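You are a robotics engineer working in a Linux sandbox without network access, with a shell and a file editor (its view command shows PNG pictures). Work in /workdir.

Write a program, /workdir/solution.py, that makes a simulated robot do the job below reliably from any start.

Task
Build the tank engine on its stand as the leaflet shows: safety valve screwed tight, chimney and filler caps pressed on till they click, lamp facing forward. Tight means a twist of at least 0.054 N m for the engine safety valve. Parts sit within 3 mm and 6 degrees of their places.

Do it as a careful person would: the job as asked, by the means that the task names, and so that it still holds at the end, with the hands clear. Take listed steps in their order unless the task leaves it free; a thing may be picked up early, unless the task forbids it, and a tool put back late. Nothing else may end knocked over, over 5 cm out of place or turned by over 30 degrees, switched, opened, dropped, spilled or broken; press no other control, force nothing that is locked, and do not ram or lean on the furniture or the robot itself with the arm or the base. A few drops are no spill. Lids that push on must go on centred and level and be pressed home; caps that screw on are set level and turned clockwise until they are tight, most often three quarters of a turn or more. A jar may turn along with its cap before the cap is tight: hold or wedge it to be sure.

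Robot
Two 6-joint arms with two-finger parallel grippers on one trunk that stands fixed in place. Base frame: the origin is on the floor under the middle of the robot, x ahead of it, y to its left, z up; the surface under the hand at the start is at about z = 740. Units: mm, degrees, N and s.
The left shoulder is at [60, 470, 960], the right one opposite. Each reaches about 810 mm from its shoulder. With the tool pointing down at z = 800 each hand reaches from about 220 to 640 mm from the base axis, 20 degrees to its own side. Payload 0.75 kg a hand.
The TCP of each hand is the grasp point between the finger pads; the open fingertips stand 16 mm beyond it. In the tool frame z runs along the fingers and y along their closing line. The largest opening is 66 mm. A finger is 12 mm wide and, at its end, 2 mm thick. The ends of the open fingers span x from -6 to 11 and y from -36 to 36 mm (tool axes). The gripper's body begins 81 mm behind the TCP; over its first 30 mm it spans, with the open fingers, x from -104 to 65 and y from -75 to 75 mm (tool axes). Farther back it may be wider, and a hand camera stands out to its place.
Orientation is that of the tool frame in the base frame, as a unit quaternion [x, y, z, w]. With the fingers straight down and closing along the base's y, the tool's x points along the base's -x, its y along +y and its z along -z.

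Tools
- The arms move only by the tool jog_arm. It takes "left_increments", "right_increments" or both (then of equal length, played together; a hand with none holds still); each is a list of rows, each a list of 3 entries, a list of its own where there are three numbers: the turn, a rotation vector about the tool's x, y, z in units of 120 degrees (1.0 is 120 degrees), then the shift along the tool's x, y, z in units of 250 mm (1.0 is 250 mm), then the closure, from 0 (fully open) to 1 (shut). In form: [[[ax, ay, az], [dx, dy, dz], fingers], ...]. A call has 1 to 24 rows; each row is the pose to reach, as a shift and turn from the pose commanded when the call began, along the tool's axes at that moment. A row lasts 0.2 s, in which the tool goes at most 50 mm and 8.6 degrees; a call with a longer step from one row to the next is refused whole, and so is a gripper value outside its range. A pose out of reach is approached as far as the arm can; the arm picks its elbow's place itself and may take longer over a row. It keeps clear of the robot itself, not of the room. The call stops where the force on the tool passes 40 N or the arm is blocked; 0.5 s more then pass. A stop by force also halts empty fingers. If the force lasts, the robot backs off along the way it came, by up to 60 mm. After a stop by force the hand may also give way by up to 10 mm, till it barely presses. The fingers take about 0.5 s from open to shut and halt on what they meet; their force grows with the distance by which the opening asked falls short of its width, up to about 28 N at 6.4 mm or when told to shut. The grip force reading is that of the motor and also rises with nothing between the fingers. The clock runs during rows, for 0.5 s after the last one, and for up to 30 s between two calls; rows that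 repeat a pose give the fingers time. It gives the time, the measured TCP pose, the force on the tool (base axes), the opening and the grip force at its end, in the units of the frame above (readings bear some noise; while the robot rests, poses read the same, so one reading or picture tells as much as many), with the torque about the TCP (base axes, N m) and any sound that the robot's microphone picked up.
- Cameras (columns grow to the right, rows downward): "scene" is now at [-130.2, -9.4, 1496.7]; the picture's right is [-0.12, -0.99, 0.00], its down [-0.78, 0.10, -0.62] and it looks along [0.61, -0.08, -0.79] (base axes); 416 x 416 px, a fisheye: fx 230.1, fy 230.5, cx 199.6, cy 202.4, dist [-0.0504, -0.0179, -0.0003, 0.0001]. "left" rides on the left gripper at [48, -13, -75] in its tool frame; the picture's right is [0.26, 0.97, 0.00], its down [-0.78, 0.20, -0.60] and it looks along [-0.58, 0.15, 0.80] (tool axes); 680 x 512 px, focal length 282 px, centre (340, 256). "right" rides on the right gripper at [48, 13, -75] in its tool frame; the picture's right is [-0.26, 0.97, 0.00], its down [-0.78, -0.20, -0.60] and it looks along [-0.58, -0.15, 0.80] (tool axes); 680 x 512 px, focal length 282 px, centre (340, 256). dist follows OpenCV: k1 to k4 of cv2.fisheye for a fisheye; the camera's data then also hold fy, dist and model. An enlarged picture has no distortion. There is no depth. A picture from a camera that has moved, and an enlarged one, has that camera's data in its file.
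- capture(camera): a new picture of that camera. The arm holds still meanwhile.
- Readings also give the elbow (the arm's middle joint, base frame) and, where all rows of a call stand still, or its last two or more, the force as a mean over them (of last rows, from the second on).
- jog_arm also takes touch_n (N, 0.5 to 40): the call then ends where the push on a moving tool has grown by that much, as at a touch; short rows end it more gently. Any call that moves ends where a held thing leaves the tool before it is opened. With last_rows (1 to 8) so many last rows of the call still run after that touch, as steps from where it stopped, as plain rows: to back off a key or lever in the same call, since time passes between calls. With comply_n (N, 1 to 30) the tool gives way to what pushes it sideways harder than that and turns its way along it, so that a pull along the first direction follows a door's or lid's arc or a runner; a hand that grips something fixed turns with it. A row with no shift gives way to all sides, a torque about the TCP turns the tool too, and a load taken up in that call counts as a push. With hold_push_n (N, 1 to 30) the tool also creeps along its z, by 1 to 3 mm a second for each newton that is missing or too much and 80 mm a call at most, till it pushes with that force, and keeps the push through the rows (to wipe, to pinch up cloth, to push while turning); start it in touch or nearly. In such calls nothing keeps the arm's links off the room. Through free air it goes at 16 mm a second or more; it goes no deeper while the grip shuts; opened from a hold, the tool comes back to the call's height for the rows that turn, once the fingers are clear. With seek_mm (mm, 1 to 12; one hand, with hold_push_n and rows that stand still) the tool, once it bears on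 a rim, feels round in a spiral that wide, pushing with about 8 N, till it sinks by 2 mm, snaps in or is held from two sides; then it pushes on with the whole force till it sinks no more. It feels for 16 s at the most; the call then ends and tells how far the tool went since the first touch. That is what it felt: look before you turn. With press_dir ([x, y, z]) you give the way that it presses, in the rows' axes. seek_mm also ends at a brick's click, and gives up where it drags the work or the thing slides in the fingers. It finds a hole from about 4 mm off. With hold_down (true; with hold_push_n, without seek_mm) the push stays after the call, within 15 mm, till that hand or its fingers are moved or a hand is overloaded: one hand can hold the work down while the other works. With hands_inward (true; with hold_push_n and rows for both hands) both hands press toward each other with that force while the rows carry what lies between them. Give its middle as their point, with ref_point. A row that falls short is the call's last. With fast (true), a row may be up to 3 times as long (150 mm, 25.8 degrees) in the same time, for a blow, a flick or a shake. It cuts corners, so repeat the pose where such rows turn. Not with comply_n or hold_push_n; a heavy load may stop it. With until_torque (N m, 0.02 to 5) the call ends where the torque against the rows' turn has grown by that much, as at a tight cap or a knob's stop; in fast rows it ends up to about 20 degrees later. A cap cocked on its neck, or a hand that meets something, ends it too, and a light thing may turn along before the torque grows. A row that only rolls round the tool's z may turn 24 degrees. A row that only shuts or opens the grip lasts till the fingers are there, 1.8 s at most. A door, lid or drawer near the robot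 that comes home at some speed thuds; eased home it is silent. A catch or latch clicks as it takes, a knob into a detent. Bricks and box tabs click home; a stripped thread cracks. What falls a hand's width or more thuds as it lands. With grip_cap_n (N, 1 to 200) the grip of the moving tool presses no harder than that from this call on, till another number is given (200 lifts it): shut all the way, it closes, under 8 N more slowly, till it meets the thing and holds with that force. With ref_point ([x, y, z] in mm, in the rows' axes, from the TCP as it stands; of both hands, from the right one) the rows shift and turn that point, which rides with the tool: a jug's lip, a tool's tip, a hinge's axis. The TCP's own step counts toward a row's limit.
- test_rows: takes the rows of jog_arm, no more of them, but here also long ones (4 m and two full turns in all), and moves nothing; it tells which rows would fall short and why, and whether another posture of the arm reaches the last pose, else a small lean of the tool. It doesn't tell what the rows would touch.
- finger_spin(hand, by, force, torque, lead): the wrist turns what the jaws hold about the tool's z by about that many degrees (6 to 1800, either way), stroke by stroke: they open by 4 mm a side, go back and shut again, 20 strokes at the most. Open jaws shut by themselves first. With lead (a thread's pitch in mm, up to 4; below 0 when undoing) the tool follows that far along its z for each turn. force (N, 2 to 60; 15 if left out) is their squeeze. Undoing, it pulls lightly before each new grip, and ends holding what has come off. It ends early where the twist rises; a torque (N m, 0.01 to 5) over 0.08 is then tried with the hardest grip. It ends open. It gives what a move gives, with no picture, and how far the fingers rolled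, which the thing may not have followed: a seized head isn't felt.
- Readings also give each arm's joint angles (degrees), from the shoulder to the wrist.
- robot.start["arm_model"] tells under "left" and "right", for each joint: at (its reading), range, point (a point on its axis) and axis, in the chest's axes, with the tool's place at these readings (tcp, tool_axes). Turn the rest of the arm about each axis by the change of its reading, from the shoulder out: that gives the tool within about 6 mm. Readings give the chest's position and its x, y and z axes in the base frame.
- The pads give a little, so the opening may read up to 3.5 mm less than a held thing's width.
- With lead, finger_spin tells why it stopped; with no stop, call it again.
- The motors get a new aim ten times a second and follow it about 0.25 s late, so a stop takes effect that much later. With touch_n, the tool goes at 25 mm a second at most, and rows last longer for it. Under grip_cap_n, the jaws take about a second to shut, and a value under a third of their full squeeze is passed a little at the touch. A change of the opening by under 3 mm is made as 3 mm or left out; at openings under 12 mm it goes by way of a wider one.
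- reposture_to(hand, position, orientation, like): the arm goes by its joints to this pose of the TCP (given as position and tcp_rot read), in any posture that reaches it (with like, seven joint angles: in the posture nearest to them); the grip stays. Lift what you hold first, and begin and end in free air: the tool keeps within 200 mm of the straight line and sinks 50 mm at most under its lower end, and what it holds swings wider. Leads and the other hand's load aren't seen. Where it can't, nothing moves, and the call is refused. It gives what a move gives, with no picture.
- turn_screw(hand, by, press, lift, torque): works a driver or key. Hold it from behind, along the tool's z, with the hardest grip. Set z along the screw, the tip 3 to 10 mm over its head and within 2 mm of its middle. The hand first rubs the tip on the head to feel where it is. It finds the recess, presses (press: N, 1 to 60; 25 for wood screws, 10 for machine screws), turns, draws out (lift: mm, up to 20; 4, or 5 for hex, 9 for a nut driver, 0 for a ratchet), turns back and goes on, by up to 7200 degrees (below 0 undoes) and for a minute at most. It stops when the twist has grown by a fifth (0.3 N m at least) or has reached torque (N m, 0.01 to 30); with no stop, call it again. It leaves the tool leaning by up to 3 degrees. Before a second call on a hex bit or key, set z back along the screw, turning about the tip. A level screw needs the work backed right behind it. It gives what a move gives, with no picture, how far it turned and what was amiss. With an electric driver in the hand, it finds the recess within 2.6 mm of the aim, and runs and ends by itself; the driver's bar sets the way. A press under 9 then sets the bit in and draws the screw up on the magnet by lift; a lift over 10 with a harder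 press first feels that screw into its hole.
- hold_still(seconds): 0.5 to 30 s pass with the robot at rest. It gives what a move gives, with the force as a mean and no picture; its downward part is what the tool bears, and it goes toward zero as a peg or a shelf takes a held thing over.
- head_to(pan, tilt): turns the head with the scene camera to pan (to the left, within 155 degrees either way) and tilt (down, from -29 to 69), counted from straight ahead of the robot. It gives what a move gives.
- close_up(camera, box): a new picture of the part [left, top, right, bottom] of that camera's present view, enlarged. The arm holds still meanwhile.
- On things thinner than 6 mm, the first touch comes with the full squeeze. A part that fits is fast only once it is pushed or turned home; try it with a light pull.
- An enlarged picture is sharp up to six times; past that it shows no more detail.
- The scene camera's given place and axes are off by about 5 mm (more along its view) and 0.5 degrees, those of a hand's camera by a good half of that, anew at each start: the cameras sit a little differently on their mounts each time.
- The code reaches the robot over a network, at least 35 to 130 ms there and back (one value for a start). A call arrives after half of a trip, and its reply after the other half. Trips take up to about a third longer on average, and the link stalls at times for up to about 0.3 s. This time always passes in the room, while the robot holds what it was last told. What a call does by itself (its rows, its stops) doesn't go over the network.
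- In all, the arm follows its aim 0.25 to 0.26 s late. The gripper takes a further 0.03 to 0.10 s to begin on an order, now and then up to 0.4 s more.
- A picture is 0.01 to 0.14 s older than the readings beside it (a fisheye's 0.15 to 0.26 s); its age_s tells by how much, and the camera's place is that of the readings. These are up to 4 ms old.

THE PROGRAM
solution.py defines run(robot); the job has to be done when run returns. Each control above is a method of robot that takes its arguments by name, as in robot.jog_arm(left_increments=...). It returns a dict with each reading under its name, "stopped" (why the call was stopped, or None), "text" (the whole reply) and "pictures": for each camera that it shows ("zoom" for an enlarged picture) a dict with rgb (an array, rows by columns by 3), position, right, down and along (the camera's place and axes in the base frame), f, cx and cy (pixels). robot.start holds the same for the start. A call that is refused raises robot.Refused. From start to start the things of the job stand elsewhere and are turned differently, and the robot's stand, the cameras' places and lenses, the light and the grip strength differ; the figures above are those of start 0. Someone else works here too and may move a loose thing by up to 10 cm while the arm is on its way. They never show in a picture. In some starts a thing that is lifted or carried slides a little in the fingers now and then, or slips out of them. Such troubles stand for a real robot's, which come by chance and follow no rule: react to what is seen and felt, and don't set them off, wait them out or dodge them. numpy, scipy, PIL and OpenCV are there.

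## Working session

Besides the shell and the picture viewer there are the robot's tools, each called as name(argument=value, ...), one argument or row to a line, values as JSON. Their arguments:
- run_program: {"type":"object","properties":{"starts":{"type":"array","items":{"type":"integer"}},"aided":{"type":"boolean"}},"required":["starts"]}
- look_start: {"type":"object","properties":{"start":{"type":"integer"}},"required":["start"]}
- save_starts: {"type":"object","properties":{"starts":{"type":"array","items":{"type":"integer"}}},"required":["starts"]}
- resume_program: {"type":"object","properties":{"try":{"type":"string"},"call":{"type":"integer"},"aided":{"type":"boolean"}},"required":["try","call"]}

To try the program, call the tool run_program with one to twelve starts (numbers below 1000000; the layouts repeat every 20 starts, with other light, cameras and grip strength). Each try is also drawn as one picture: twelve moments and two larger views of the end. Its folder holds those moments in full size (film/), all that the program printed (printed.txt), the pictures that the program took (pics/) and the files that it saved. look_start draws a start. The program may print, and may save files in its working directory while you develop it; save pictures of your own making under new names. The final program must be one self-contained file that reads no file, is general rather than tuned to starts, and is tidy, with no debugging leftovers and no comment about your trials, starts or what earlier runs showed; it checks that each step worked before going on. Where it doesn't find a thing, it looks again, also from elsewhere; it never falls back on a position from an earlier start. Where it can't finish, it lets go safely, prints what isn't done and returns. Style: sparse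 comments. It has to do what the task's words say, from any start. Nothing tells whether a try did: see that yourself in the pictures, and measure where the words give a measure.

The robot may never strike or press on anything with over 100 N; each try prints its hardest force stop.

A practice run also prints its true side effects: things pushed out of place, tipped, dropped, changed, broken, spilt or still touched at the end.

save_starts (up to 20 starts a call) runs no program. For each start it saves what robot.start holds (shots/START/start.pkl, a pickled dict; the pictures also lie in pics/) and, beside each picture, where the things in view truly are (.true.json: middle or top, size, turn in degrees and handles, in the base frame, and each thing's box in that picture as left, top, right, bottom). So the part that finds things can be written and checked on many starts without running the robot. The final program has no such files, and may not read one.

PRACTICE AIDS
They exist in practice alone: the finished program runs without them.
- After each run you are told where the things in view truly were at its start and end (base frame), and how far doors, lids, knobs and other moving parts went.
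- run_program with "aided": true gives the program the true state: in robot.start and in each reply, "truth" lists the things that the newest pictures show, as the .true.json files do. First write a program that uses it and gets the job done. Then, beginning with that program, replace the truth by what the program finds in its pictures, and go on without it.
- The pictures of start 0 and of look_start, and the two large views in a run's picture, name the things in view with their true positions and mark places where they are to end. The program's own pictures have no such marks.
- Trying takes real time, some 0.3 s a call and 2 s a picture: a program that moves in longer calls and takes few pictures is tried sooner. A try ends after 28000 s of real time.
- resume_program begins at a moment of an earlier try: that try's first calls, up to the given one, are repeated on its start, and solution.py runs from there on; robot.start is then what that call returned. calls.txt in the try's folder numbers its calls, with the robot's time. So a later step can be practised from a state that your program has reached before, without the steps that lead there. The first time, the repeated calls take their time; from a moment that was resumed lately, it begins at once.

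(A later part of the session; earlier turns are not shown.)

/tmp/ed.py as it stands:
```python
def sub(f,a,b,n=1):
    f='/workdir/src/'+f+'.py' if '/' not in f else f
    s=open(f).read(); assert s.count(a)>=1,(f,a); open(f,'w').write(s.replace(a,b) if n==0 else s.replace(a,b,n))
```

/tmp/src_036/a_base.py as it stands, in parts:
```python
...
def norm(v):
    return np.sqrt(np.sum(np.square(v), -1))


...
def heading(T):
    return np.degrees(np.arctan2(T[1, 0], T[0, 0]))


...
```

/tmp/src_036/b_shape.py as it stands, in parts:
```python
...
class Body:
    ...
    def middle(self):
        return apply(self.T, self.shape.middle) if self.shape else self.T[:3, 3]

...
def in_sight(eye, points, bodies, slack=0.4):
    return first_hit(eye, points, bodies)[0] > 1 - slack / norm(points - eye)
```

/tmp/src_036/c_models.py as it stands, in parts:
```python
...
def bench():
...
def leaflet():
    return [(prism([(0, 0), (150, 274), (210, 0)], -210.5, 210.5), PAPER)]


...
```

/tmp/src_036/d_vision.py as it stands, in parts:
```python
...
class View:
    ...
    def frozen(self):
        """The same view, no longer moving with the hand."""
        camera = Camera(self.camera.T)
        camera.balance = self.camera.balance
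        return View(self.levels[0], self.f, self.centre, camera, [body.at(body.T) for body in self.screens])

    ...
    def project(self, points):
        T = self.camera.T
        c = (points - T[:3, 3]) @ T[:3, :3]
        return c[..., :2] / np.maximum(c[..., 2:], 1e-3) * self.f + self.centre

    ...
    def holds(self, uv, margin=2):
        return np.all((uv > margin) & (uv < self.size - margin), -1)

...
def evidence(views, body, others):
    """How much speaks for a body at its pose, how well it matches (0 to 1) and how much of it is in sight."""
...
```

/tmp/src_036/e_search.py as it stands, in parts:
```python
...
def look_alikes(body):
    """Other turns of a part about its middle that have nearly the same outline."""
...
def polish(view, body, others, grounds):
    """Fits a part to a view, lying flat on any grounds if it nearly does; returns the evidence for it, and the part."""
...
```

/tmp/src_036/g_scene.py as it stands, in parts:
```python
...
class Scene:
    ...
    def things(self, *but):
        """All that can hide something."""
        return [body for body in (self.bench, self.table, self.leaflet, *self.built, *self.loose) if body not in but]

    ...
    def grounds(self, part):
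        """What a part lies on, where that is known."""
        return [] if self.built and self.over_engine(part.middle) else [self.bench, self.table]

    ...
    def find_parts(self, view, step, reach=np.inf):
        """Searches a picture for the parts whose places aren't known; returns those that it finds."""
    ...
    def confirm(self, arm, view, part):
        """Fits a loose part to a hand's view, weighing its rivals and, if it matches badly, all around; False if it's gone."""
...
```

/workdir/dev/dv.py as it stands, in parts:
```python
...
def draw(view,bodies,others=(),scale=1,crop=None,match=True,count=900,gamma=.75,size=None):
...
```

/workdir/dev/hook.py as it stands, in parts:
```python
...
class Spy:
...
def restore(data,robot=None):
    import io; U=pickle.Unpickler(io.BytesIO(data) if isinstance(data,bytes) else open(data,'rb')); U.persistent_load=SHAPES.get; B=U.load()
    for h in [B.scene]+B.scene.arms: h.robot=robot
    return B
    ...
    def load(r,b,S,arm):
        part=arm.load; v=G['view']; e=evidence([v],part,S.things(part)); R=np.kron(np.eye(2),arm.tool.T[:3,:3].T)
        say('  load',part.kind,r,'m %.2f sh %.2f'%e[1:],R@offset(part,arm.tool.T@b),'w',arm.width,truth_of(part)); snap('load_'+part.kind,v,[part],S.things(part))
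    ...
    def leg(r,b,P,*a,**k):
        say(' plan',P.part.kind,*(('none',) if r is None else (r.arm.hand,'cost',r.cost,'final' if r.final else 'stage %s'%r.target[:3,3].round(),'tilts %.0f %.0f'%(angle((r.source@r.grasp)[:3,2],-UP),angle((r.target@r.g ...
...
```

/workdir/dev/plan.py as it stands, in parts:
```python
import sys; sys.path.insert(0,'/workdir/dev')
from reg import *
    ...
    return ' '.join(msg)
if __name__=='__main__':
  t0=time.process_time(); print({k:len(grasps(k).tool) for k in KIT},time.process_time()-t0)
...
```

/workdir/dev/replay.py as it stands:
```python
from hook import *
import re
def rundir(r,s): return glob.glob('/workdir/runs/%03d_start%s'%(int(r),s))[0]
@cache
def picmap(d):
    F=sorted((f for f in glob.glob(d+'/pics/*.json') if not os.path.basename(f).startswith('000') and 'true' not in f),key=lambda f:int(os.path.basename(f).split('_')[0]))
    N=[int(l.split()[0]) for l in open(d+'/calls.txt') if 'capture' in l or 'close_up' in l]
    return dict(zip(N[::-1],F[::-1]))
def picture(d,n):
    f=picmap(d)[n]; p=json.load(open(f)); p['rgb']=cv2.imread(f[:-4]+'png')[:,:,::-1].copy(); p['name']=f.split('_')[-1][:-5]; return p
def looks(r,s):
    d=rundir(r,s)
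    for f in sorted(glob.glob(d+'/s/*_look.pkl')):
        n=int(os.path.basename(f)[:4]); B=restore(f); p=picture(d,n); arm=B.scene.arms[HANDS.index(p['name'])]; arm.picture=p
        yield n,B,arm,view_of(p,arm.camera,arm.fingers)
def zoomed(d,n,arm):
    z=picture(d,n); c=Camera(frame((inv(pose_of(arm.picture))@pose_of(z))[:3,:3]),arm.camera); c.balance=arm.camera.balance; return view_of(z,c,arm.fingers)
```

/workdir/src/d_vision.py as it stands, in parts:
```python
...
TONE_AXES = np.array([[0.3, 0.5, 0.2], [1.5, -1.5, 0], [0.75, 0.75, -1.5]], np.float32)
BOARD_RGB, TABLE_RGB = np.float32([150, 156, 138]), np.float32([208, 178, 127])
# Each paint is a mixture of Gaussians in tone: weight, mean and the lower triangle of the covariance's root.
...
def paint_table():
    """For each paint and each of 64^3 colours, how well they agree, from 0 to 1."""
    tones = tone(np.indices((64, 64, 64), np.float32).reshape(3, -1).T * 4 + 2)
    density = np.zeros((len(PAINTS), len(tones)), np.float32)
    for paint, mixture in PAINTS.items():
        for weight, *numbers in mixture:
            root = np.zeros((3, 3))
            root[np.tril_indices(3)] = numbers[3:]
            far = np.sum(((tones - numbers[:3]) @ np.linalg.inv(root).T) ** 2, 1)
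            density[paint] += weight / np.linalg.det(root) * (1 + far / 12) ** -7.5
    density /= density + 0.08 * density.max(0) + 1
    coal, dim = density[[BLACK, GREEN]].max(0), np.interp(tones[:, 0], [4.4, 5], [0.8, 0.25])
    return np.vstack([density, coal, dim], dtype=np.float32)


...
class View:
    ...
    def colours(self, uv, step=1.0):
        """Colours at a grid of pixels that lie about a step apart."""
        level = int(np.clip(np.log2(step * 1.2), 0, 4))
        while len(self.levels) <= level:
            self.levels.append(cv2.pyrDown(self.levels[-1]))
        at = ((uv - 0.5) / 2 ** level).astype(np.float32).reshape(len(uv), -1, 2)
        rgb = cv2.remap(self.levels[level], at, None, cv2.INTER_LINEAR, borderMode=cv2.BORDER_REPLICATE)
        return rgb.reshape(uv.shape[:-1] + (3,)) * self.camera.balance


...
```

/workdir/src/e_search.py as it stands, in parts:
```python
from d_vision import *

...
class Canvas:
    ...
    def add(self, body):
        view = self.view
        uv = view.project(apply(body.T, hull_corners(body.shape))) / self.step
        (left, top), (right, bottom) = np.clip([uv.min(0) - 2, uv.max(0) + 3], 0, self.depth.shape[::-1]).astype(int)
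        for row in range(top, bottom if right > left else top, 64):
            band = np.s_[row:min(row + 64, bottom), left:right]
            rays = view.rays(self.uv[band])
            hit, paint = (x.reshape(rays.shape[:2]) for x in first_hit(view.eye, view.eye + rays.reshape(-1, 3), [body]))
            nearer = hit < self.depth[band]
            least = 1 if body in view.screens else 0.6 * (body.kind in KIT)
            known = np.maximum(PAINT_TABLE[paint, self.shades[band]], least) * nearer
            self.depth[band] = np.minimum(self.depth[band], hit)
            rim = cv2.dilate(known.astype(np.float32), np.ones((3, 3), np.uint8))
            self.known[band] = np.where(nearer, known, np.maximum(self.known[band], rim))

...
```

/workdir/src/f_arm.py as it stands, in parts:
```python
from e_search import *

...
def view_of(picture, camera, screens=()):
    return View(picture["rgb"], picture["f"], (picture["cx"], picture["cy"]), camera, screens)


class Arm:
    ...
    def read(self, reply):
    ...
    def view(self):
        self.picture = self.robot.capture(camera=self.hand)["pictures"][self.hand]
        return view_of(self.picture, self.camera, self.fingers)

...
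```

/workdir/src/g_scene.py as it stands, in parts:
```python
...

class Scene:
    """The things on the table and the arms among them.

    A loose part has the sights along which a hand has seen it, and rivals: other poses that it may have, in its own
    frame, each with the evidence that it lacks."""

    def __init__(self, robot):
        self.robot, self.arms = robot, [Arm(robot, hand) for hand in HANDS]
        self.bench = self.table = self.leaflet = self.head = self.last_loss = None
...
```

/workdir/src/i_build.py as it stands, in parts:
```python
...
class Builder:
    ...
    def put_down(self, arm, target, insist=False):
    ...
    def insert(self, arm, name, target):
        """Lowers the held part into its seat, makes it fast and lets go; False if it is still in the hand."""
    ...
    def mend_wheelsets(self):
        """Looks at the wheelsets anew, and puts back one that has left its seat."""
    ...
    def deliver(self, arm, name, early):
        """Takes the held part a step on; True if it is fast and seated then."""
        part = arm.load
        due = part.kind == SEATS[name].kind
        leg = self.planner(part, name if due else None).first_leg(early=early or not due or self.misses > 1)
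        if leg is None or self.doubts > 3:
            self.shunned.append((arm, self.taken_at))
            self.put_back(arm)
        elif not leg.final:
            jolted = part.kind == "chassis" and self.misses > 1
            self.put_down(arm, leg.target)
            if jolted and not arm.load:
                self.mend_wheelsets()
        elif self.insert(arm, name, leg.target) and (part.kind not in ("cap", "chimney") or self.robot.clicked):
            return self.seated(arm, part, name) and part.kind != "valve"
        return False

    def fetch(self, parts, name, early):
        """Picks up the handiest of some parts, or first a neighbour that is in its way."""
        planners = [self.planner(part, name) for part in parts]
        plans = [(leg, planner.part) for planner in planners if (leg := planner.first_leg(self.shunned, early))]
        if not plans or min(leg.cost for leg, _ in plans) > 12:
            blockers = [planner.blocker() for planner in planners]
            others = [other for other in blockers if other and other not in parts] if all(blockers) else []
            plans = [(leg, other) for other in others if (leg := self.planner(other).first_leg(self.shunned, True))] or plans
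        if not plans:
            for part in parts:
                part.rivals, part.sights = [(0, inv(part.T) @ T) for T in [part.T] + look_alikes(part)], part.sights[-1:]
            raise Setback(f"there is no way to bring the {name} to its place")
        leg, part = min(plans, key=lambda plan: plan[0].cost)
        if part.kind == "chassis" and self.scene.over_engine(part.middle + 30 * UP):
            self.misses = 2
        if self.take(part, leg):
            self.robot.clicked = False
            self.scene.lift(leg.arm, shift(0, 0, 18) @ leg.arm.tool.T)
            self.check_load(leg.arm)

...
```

```bash
cd /workdir; python3 - <<'E'
import sys; sys.path.insert(0,'/tmp')
from ed import sub
sub('d_vision','''BOARD_RGB, TABLE_RGB = np.float32([150, 156, 138]), np.float32([208, 178, 127])''','''BOARD_RGB, TABLE_RGB, CREAM_RGB = np.float32([(150, 156, 138), (208, 178, 127), (216, 208, 190)])''')
sub('d_vision','''    coal, dim = density[[BLACK, GREEN]].max(0), np.interp''','''    coal, dim = np.maximum(density[BLACK], 0.45 * density[GREEN]), np.interp''')
sub('d_vision','''        """Colours at a grid of pixels that lie about a step apart."""''','''        """Colours at a grid of pixels that lie about a step apart; what is overexposed is taken for cream."""''')
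sub('d_vision','''        rgb = cv2.remap(self.levels[level], at, None, cv2.INTER_LINEAR, borderMode=cv2.BORDER_REPLICATE)
        return rgb.reshape(uv.shape[:-1] + (3,)) * self.camera.balance
''','''        raw = cv2.remap(self.levels[level], at, None, cv2.INTER_LINEAR, borderMode=cv2.BORDER_REPLICATE).reshape(-1, 3)
        rgb, glaring = raw * self.camera.balance, np.flatnonzero(raw[:, 1] > 238)
        cream = np.minimum(np.max(rgb[glaring] / CREAM_RGB, 1, keepdims=True), 1.1) * CREAM_RGB
        rgb[glaring] += np.clip((raw[glaring] - np.float32(238)) / 12, 0, 1) * (cream - rgb[glaring])
        return rgb.reshape(uv.shape[:-1] + (3,))
''')
sub('e_search','''least = 1 if body in view.screens else 0.6 * (body.kind in KIT)''','''least = 1 if body in view.screens else 0.9 if body.kind == "leaflet" else 0.6 * (body.kind in KIT)''')
sub('g_scene','''class Scene:''','''def put_in_doubt(part):
    part.rivals, part.sights = [(0, inv(part.T) @ T) for T in [part.T] + look_alikes(part)], part.sights[-1:]


class Scene:''')
sub('i_build','''                part.rivals, part.sights = [(0, inv(part.T) @ T) for T in [part.T] + look_alikes(part)], part.sights[-1:]
''','''                put_in_doubt(part)
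''')
sub('i_build','''            jolted = part.kind == "chassis" and self.misses > 1
            self.put_down(arm, leg.target)
            if jolted and not arm.load:
                self.mend_wheelsets()
''','''            balked = self.misses > 1
            self.put_down(arm, leg.target)
            if balked and not arm.load:
                put_in_doubt(part)
                if part.kind == "chassis":
                    self.mend_wheelsets()
''')
E
cat > /tmp/t1.py <<'E'
import sys; sys.path.insert(0,'/workdir/dev')
from replay import *
def one(r,s,n,zn,kind,alikes=False):
    d=rundir(r,s); B=restore(d+'/s/%04d_look.pkl'%n); p=picture(d,n); arm=B.scene.arms[HANDS.index(p['name'])]; arm.picture=p; view=view_of(p,arm.camera,arm.fingers)
    S=B.scene; part=[q for q in S.loose if q.kind==kind][0]; z=zoomed(d,zn,arm) if zn else view; arm.close_up=lambda v,p,z=z:z
    if alikes: put_in_doubt(part)
    print(s,n,kind,'balance',arm.camera.balance.round(2),end=' ')
    for T in [part.T]+look_alikes(part):
        e,b=polish(z,part.at(T),S.things(part),S.grounds(part)); print('%.0f/%.2f'%e[:2],b.T[:3,2].round(1),end='  ')
    ok=S.confirm(arm,view.frozen(),part); e=evidence([z],part,S.things(part))
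    print('->',ok,'m %.2f'%e.match,part.T[:3,2].round(2),[round(h) for h,_ in part.rivals],flush=True)
if __name__=='__main__':
    one(36,64,75,76,'roof'); one(36,64,108,109,'roof')
    one(36,60,74,75,'bunker'); one(36,60,760,761,'bunker',1); one(36,60,822,823,'bunker',1)
E
grep -E "^7[0-6] " runs/036_start60/calls.txt | cut -c1-80; timeout 200 python3 /tmp/t1.py
```

```text
70 97.8 s capture
71 98.0 s close_up
72 102.4 s jog_arm
73 102.5 s capture
74 102.7 s close_up
75 103.0 s close_up
76 105.6 s jog_arm
64 75 roof balance [0.65 0.7  0.73] 1034/0.88 [ 0. -0.  1.]  1/0.36 [ 0.  0. -1.]  -> True m 0.88 [ 0. -0.  1.] []
64 108 roof balance [0.69 0.73 0.76] 988/0.86 [ 0. -0.  1.]  48/0.37 [-0. -0. -1.]  -> True m 0.86 [ 0.01 -0.    1.  ] []Traceback (most recent call last):
  File "/tmp/t1.py", line 14, in <module>
    one(36,60,74,75,'bunker'); one(36,60,760,761,'bunker',1); one(36,60,822,823,'bunker',1)
    ~~~^^^^^^^^^^^^^^^^^^^^^^
  File "/tmp/t1.py", line 4, in one
    d=rundir(r,s); B=restore(d+'/s/%04d_look.pkl'%n); p=picture(d,n); arm=B.scene.arms[HANDS.index(p['name'])]; arm.picture=p; view=view_of(p,arm.camera,arm.fingers)
                     ~~~~~~~^^^^^^^^^^^^^^^^^^^^^^^^
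  File "/workdir/dev/hook.py", line 40, in restore
    import io; U=pickle.Unpickler(io.BytesIO(data) if isinstance(data,bytes) else open(data,'rb')); U.persistent_load=SHAPES.get; B=U.load()
                                                                                  ~~~~^^^^^^^^^^^
FileNotFoundError: [Errno 2] No such file or directory: '/workdir/runs/036_start60/s/0074_look.pkl'
```

```bash
cd /workdir; cat > /tmp/t2.py <<'E'
exec(open('/tmp/t1.py').read().split("if __name__")[0])
import re
for s in map(int,sys.argv[2:]):
    d=rundir(36,s); looks_=sorted(int(os.path.basename(f)[:4]) for f in glob.glob(d+'/s/*_look.pkl')); k=0
    for l in open(d+'/trace.txt'):
        if 'exam '+sys.argv[1] in l and k<3:
            zn=int(l.split()[0]); n=max(x for x in looks_ if x<=zn); k+=1
            try: print(l.split('True')[-1].split('[')[0],l.strip().split()[-2],end=' '); one(36,s,n,zn if zn>n else 0,sys.argv[1],1)
            except IndexError: print('skip')
E
cat > /tmp/t3.py <<'E'
import sys; sys.path.insert(0,'/workdir/dev')
from replay import *
tr=np.array([555,-531,747.])
for n,B,arm,view in looks(36,64):
    if n>150: break
    S=B.scene; S.loose=[p for p in S.loose if p.kind!='lamp']; uv=view.project(tr[None])
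    vis=view.holds(uv)[0] and in_sight(view.eye,tr[None]+[0,0,5],S.things()+view.screens,3)[0]
    if n<45: continue
    S.missing=lambda:['lamp']
    f=S.find_parts(view.frozen(),1,450); print(n,'visible',vis,round(norm(view.eye-tr)),[(p.middle.round(),round(evidence([view],p,S.things(p)).match,2)) for p in f],flush=True)
E
(timeout 300 python3 /tmp/t3.py > /tmp/t3.txt 2>&1 &); timeout 300 python3 /tmp/t2.py bunker 60 73 77 69 74 61 | cut -c1-200; cat /tmp/t3.txt
```

```text
 m 0.87 sh 0.89  t90 60 73 bunker balance [1.06 1.07 1.09] 379/0.83 [-0.1 -1.  -0. ]  383/0.80 [0.1 1.  0. ]  59/0.43 [-0.1  0.1  1. ]  -> True m 0.80 [0.14 0.99 0.  ] [4]
 m 0.83 sh 0.88  t90 60 760 bunker balance [0.94 0.95 0.96] 301/0.77 [0.2 1.  0. ]  315/0.79 [-0.2 -1.  -0. ]  -201/0.40 [-0.  0.  1.]  -> True m 0.79 [-0.15 -0.99 -0.01] [13]
 m 0.85 sh 1.00  t180 60 822 bunker balance [1.03 1.04 1.05] 127/0.62 [ 0. -0.  1.]  312/0.84 [ 0.  0. -1.]  -> True m 0.84 [ 0.05  0.01 -1.  ] []
 m 0.83 sh 1.00  t90 73 76 bunker balance [0.96 0.98 0.99] 422/0.83 [-1.  -0.2 -0. ]  272/0.81 [1.  0.2 0. ]  53/0.53 [ 0.1 -0.   1. ]  -> True m 0.83 [-0.98 -0.18 -0.01] []
 m 0.82 sh 1.00  t90 73 740 bunker balance [0.89 0.9  0.91] 422/0.82 [-1.  -0.2 -0. ]  357/0.86 [ 1.   0.2 -0. ]  122/0.58 [0. 0. 1.]  -> True m 0.82 [-0.98 -0.18 -0.  ] []
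 m 0.87 sh 1.00  t90 73 761 bunker balance [0.9  0.91 0.91] 510/0.85 [ 1.  -0.2  0. ]  107/0.48 [-1.   0.1 -0.2]  -241/0.36 [-0.2  0.1  1. ]  -> True m 0.85 [ 0.99 -0.15  0.  ] []
 m 0.80 sh 1.00  t14 77 62 bunker balance [1.12 1.04 1.01] 306/0.77 [-0.2  0.   1. ]  142/0.62 [ 0.3  0.  -1. ]  301/0.77 [-0.2  0.   1. ]  -> True m 0.77 [-0.24  0.01  0.97] []
 m 0.82 sh 1.00  t14 77 727 bunker balance [1.07 0.99 0.96] 150/0.74 [-0.2  0.   1. ]  84/0.52 [ 0.2 -0.  -1. ]  227/0.75 [-0.2 -0.   1. ]  -> True m 0.75 [-0.21 -0.    0.98] []
 m 0.85 sh 0.95  t16 69 60 bunker balance [1.01 1.01 1.06] 478/0.84 [-0.3  0.   1. ]  327/0.66 [ 0.3 -0.  -1. ]  479/0.84 [-0.3  0.   1. ]  -> True m 0.84 [-0.27  0.    0.96] []
 m 0.83 sh 1.00  t15 69 665 bunker balance [1.02 1.02 1.  ] 196/0.75 [-0.2  0.   1. ]  82/0.51 [ 0.2 -0.  -1. ]  105/0.67 [-0.2  0.2  1. ]  -> True m 0.75 [-0.22  0.02  0.97] []
 m 0.82 sh 1.00  t0 74 74 bunker balance [1.01 1.03 1.02] 423/0.79 [-0. -0.  1.]  279/0.70 [ 0.  0. -1.]  -> True m 0.79 [-0.01 -0.    1.  ] []
 m 0.82 sh 1.00  t0 74 856 bunker balance [1.07 1.08 1.08] 190/0.75 [ 0. -0.  1.]  62/0.50 [-0.1  0.1 -1. ]  -> True m 0.75 [ 0.   -0.02  1.  ] []
 m 0.81 sh 1.00  t0 61 59 bunker balance [1.09 1.08 1.07] 333/0.76 [ 0. -0.  1.]  190/0.65 [ 0. -0. -1.]  -> True m 0.76 [ 0.02 -0.    1.  ] []
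 m 0.82 sh 1.00  t0 61 687 bunker balance [0.98 0.97 0.95] 144/0.72 [-0.1  0.   1. ]  115/0.54 [ 0.2 -0.1 -1. ]  -> True m 0.72 [-0.07  0.01  1.  ] []
 m 0.81 sh 1.00  t0 61 691 bunker balance [1.2  1.18 1.17] 149/0.73 [ 0.1 -0.   1. ]  59/0.50 [-0.   0.1 -1. ]  -> True m 0.73 [ 0.09 -0.02  1.  ] []
46 visible False 455 [(array([667.,  13., 747.]), np.float64(0.58))]
```

```bash
sleep 45; cat /tmp/t3.txt; ps aux | grep t3.py | head -2
```

```text
46 visible False 455 [(array([667.,  13., 747.]), np.float64(0.58))]
53 visible False 335 [(array([650.,  -9., 747.]), np.float64(0.57))]
59 visible True 498 [(array([654., -80., 748.]), np.float64(0.6))]
65 visible False 345 []
70 visible True 350 []
75 visible False 330 [(array([ 442., -703.,  753.]), np.float64(0.62))]
78 visible False 261 [(array([ 686., -327.,  750.]), np.float64(0.57))]
82 visible False 280 [(array([ 899., -430.,  750.]), np.float64(0.59))]
86 visible True 288 []
91 visible True 201 [(array([ 557., -530.,  748.]), np.float64(0.65))]
93 visible True 202 [(array([ 677., -332.,  751.]), np.float64(0.62))]
108 visible False 329 [(array([ 234., -573.,  744.]), np.float64(0.58))]
111 visible False 456 [(array([654., -15., 752.]), np.float64(0.59))]
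115 visible False 311 []
121 visible False 703 []
123 visible False 801 []
125 visible False 1048 []
128 visible False 590 []
132 visible True 880 [(array([648.,  82., 750.]), np.float64(0.67))]
138 visible False 360 []
140 visible True 407 []
142 visible False 269 []
145 visible False 336 []
149 visible False 731 []
agent    12817  0.0  0.0   4320  2680 ?        S    16:18   0:00 grep t3.py
```

```bash
cd /workdir; grep -n -A6 "def leaflet" src/c_models.py; cat > /tmp/t4.py <<'E'
import sys; sys.path.insert(0,'/workdir/dev')
from replay import *
ims=[]
for n,B,arm,view in looks(36,64):
    if n in(46,59,93,75,70,86):
        S=B.scene; ims.append(draw(view,[S.leaflet,S.table],[],count=400)[:,:,::-1]); print(S.leaflet.T.round(2)) if n==46 else 0
        uv=view.project(np.array([[555,-531,747.]]))[0]; ims[-1]=np.ascontiguousarray(ims[-1]); cv2.circle(ims[-1],tuple(int(x) for x in uv*ims[-1].shape[1]/680),25,(0,0,255),1)
    if n>93: break
ims=[cv2.resize(i,(680,512)) for i in ims]
cv2.imwrite('/workdir/v/a.png',np.vstack([np.hstack(ims[:3]),np.hstack(ims[3:6])]))
E
timeout 100 python3 /tmp/t4.py
```

```text
38:def leaflet():
39-    return [(prism([(0, 0), (150, 274), (210, 0)], -210.5, 210.5), PAPER)]
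40-
41-
42-def wheelset():
43-    pieces = [(lathe([(3.5, -20.0), (3.5, 20.0)], axis="y", sides=12), STEEL)]
44-    for s in SIDES:
[[   1.     -0.03    0.    691.94]
 [   0.03    1.     -0.   -146.56]
 [  -0.      0.      1.    739.38]
 [   0.      0.      0.      1.  ]]
```

View /workdir/v/a.png

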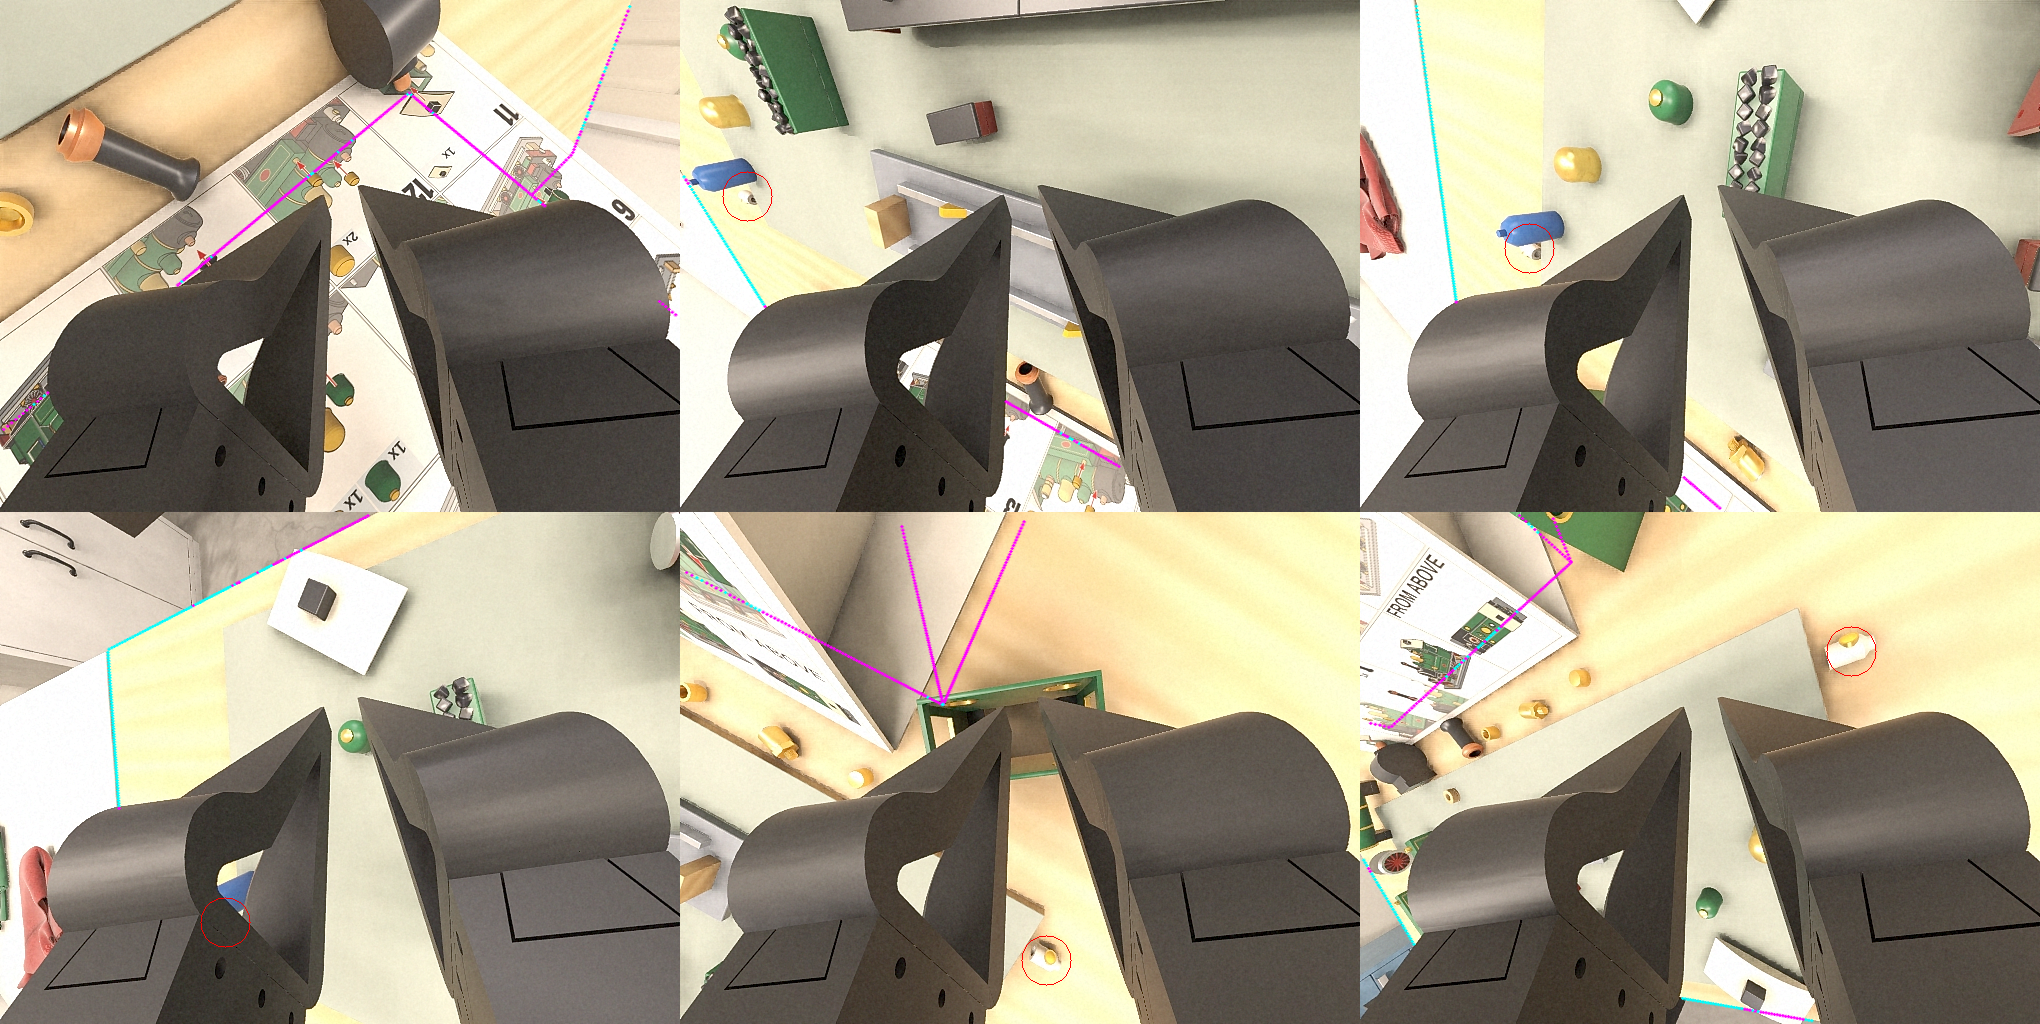

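```bash
cd /workdir; cat > /tmp/t5.py <<'E'
import sys; sys.path.insert(0,'/workdir/dev')
from replay import *
def truth(s):
    for f in glob.glob('/workdir/shots/%d/**/*scene*.true.json'%(s%20),recursive=True):
        t=json.load(open(f)); t=t['things'] if isinstance(t,dict) else t
        L=[x for x in t if x['name']=='leaflet']; St=[x for x in t if 'stand' in x['name']]
        if L and St: return L[0],St[0]
if __name__=='__main__':
  print(truth(4))
  for d in sorted(glob.glob('/workdir/runs/03[46]_start*')):
    s=int(d.split('start')[1]); B=restore(sorted(glob.glob(d+'/s/*_look.pkl'))[0]); S=B.scene; t=truth(s)
    if t: print(s,'true rel',(np.array(t[0]['centre'])-t[1]['centre']).round()[:2],t[0]['yaw'],'est-true',(S.leaflet.T[:2,3]-S.bench.T[:2,3]-(np.array(t[0]['centre'])-t[1]['centre'])[:2]).round(),'%.1f'%heading(S.leaflet.T))
E
timeout 100 python3 /tmp/t5.py
```

```text
None
```

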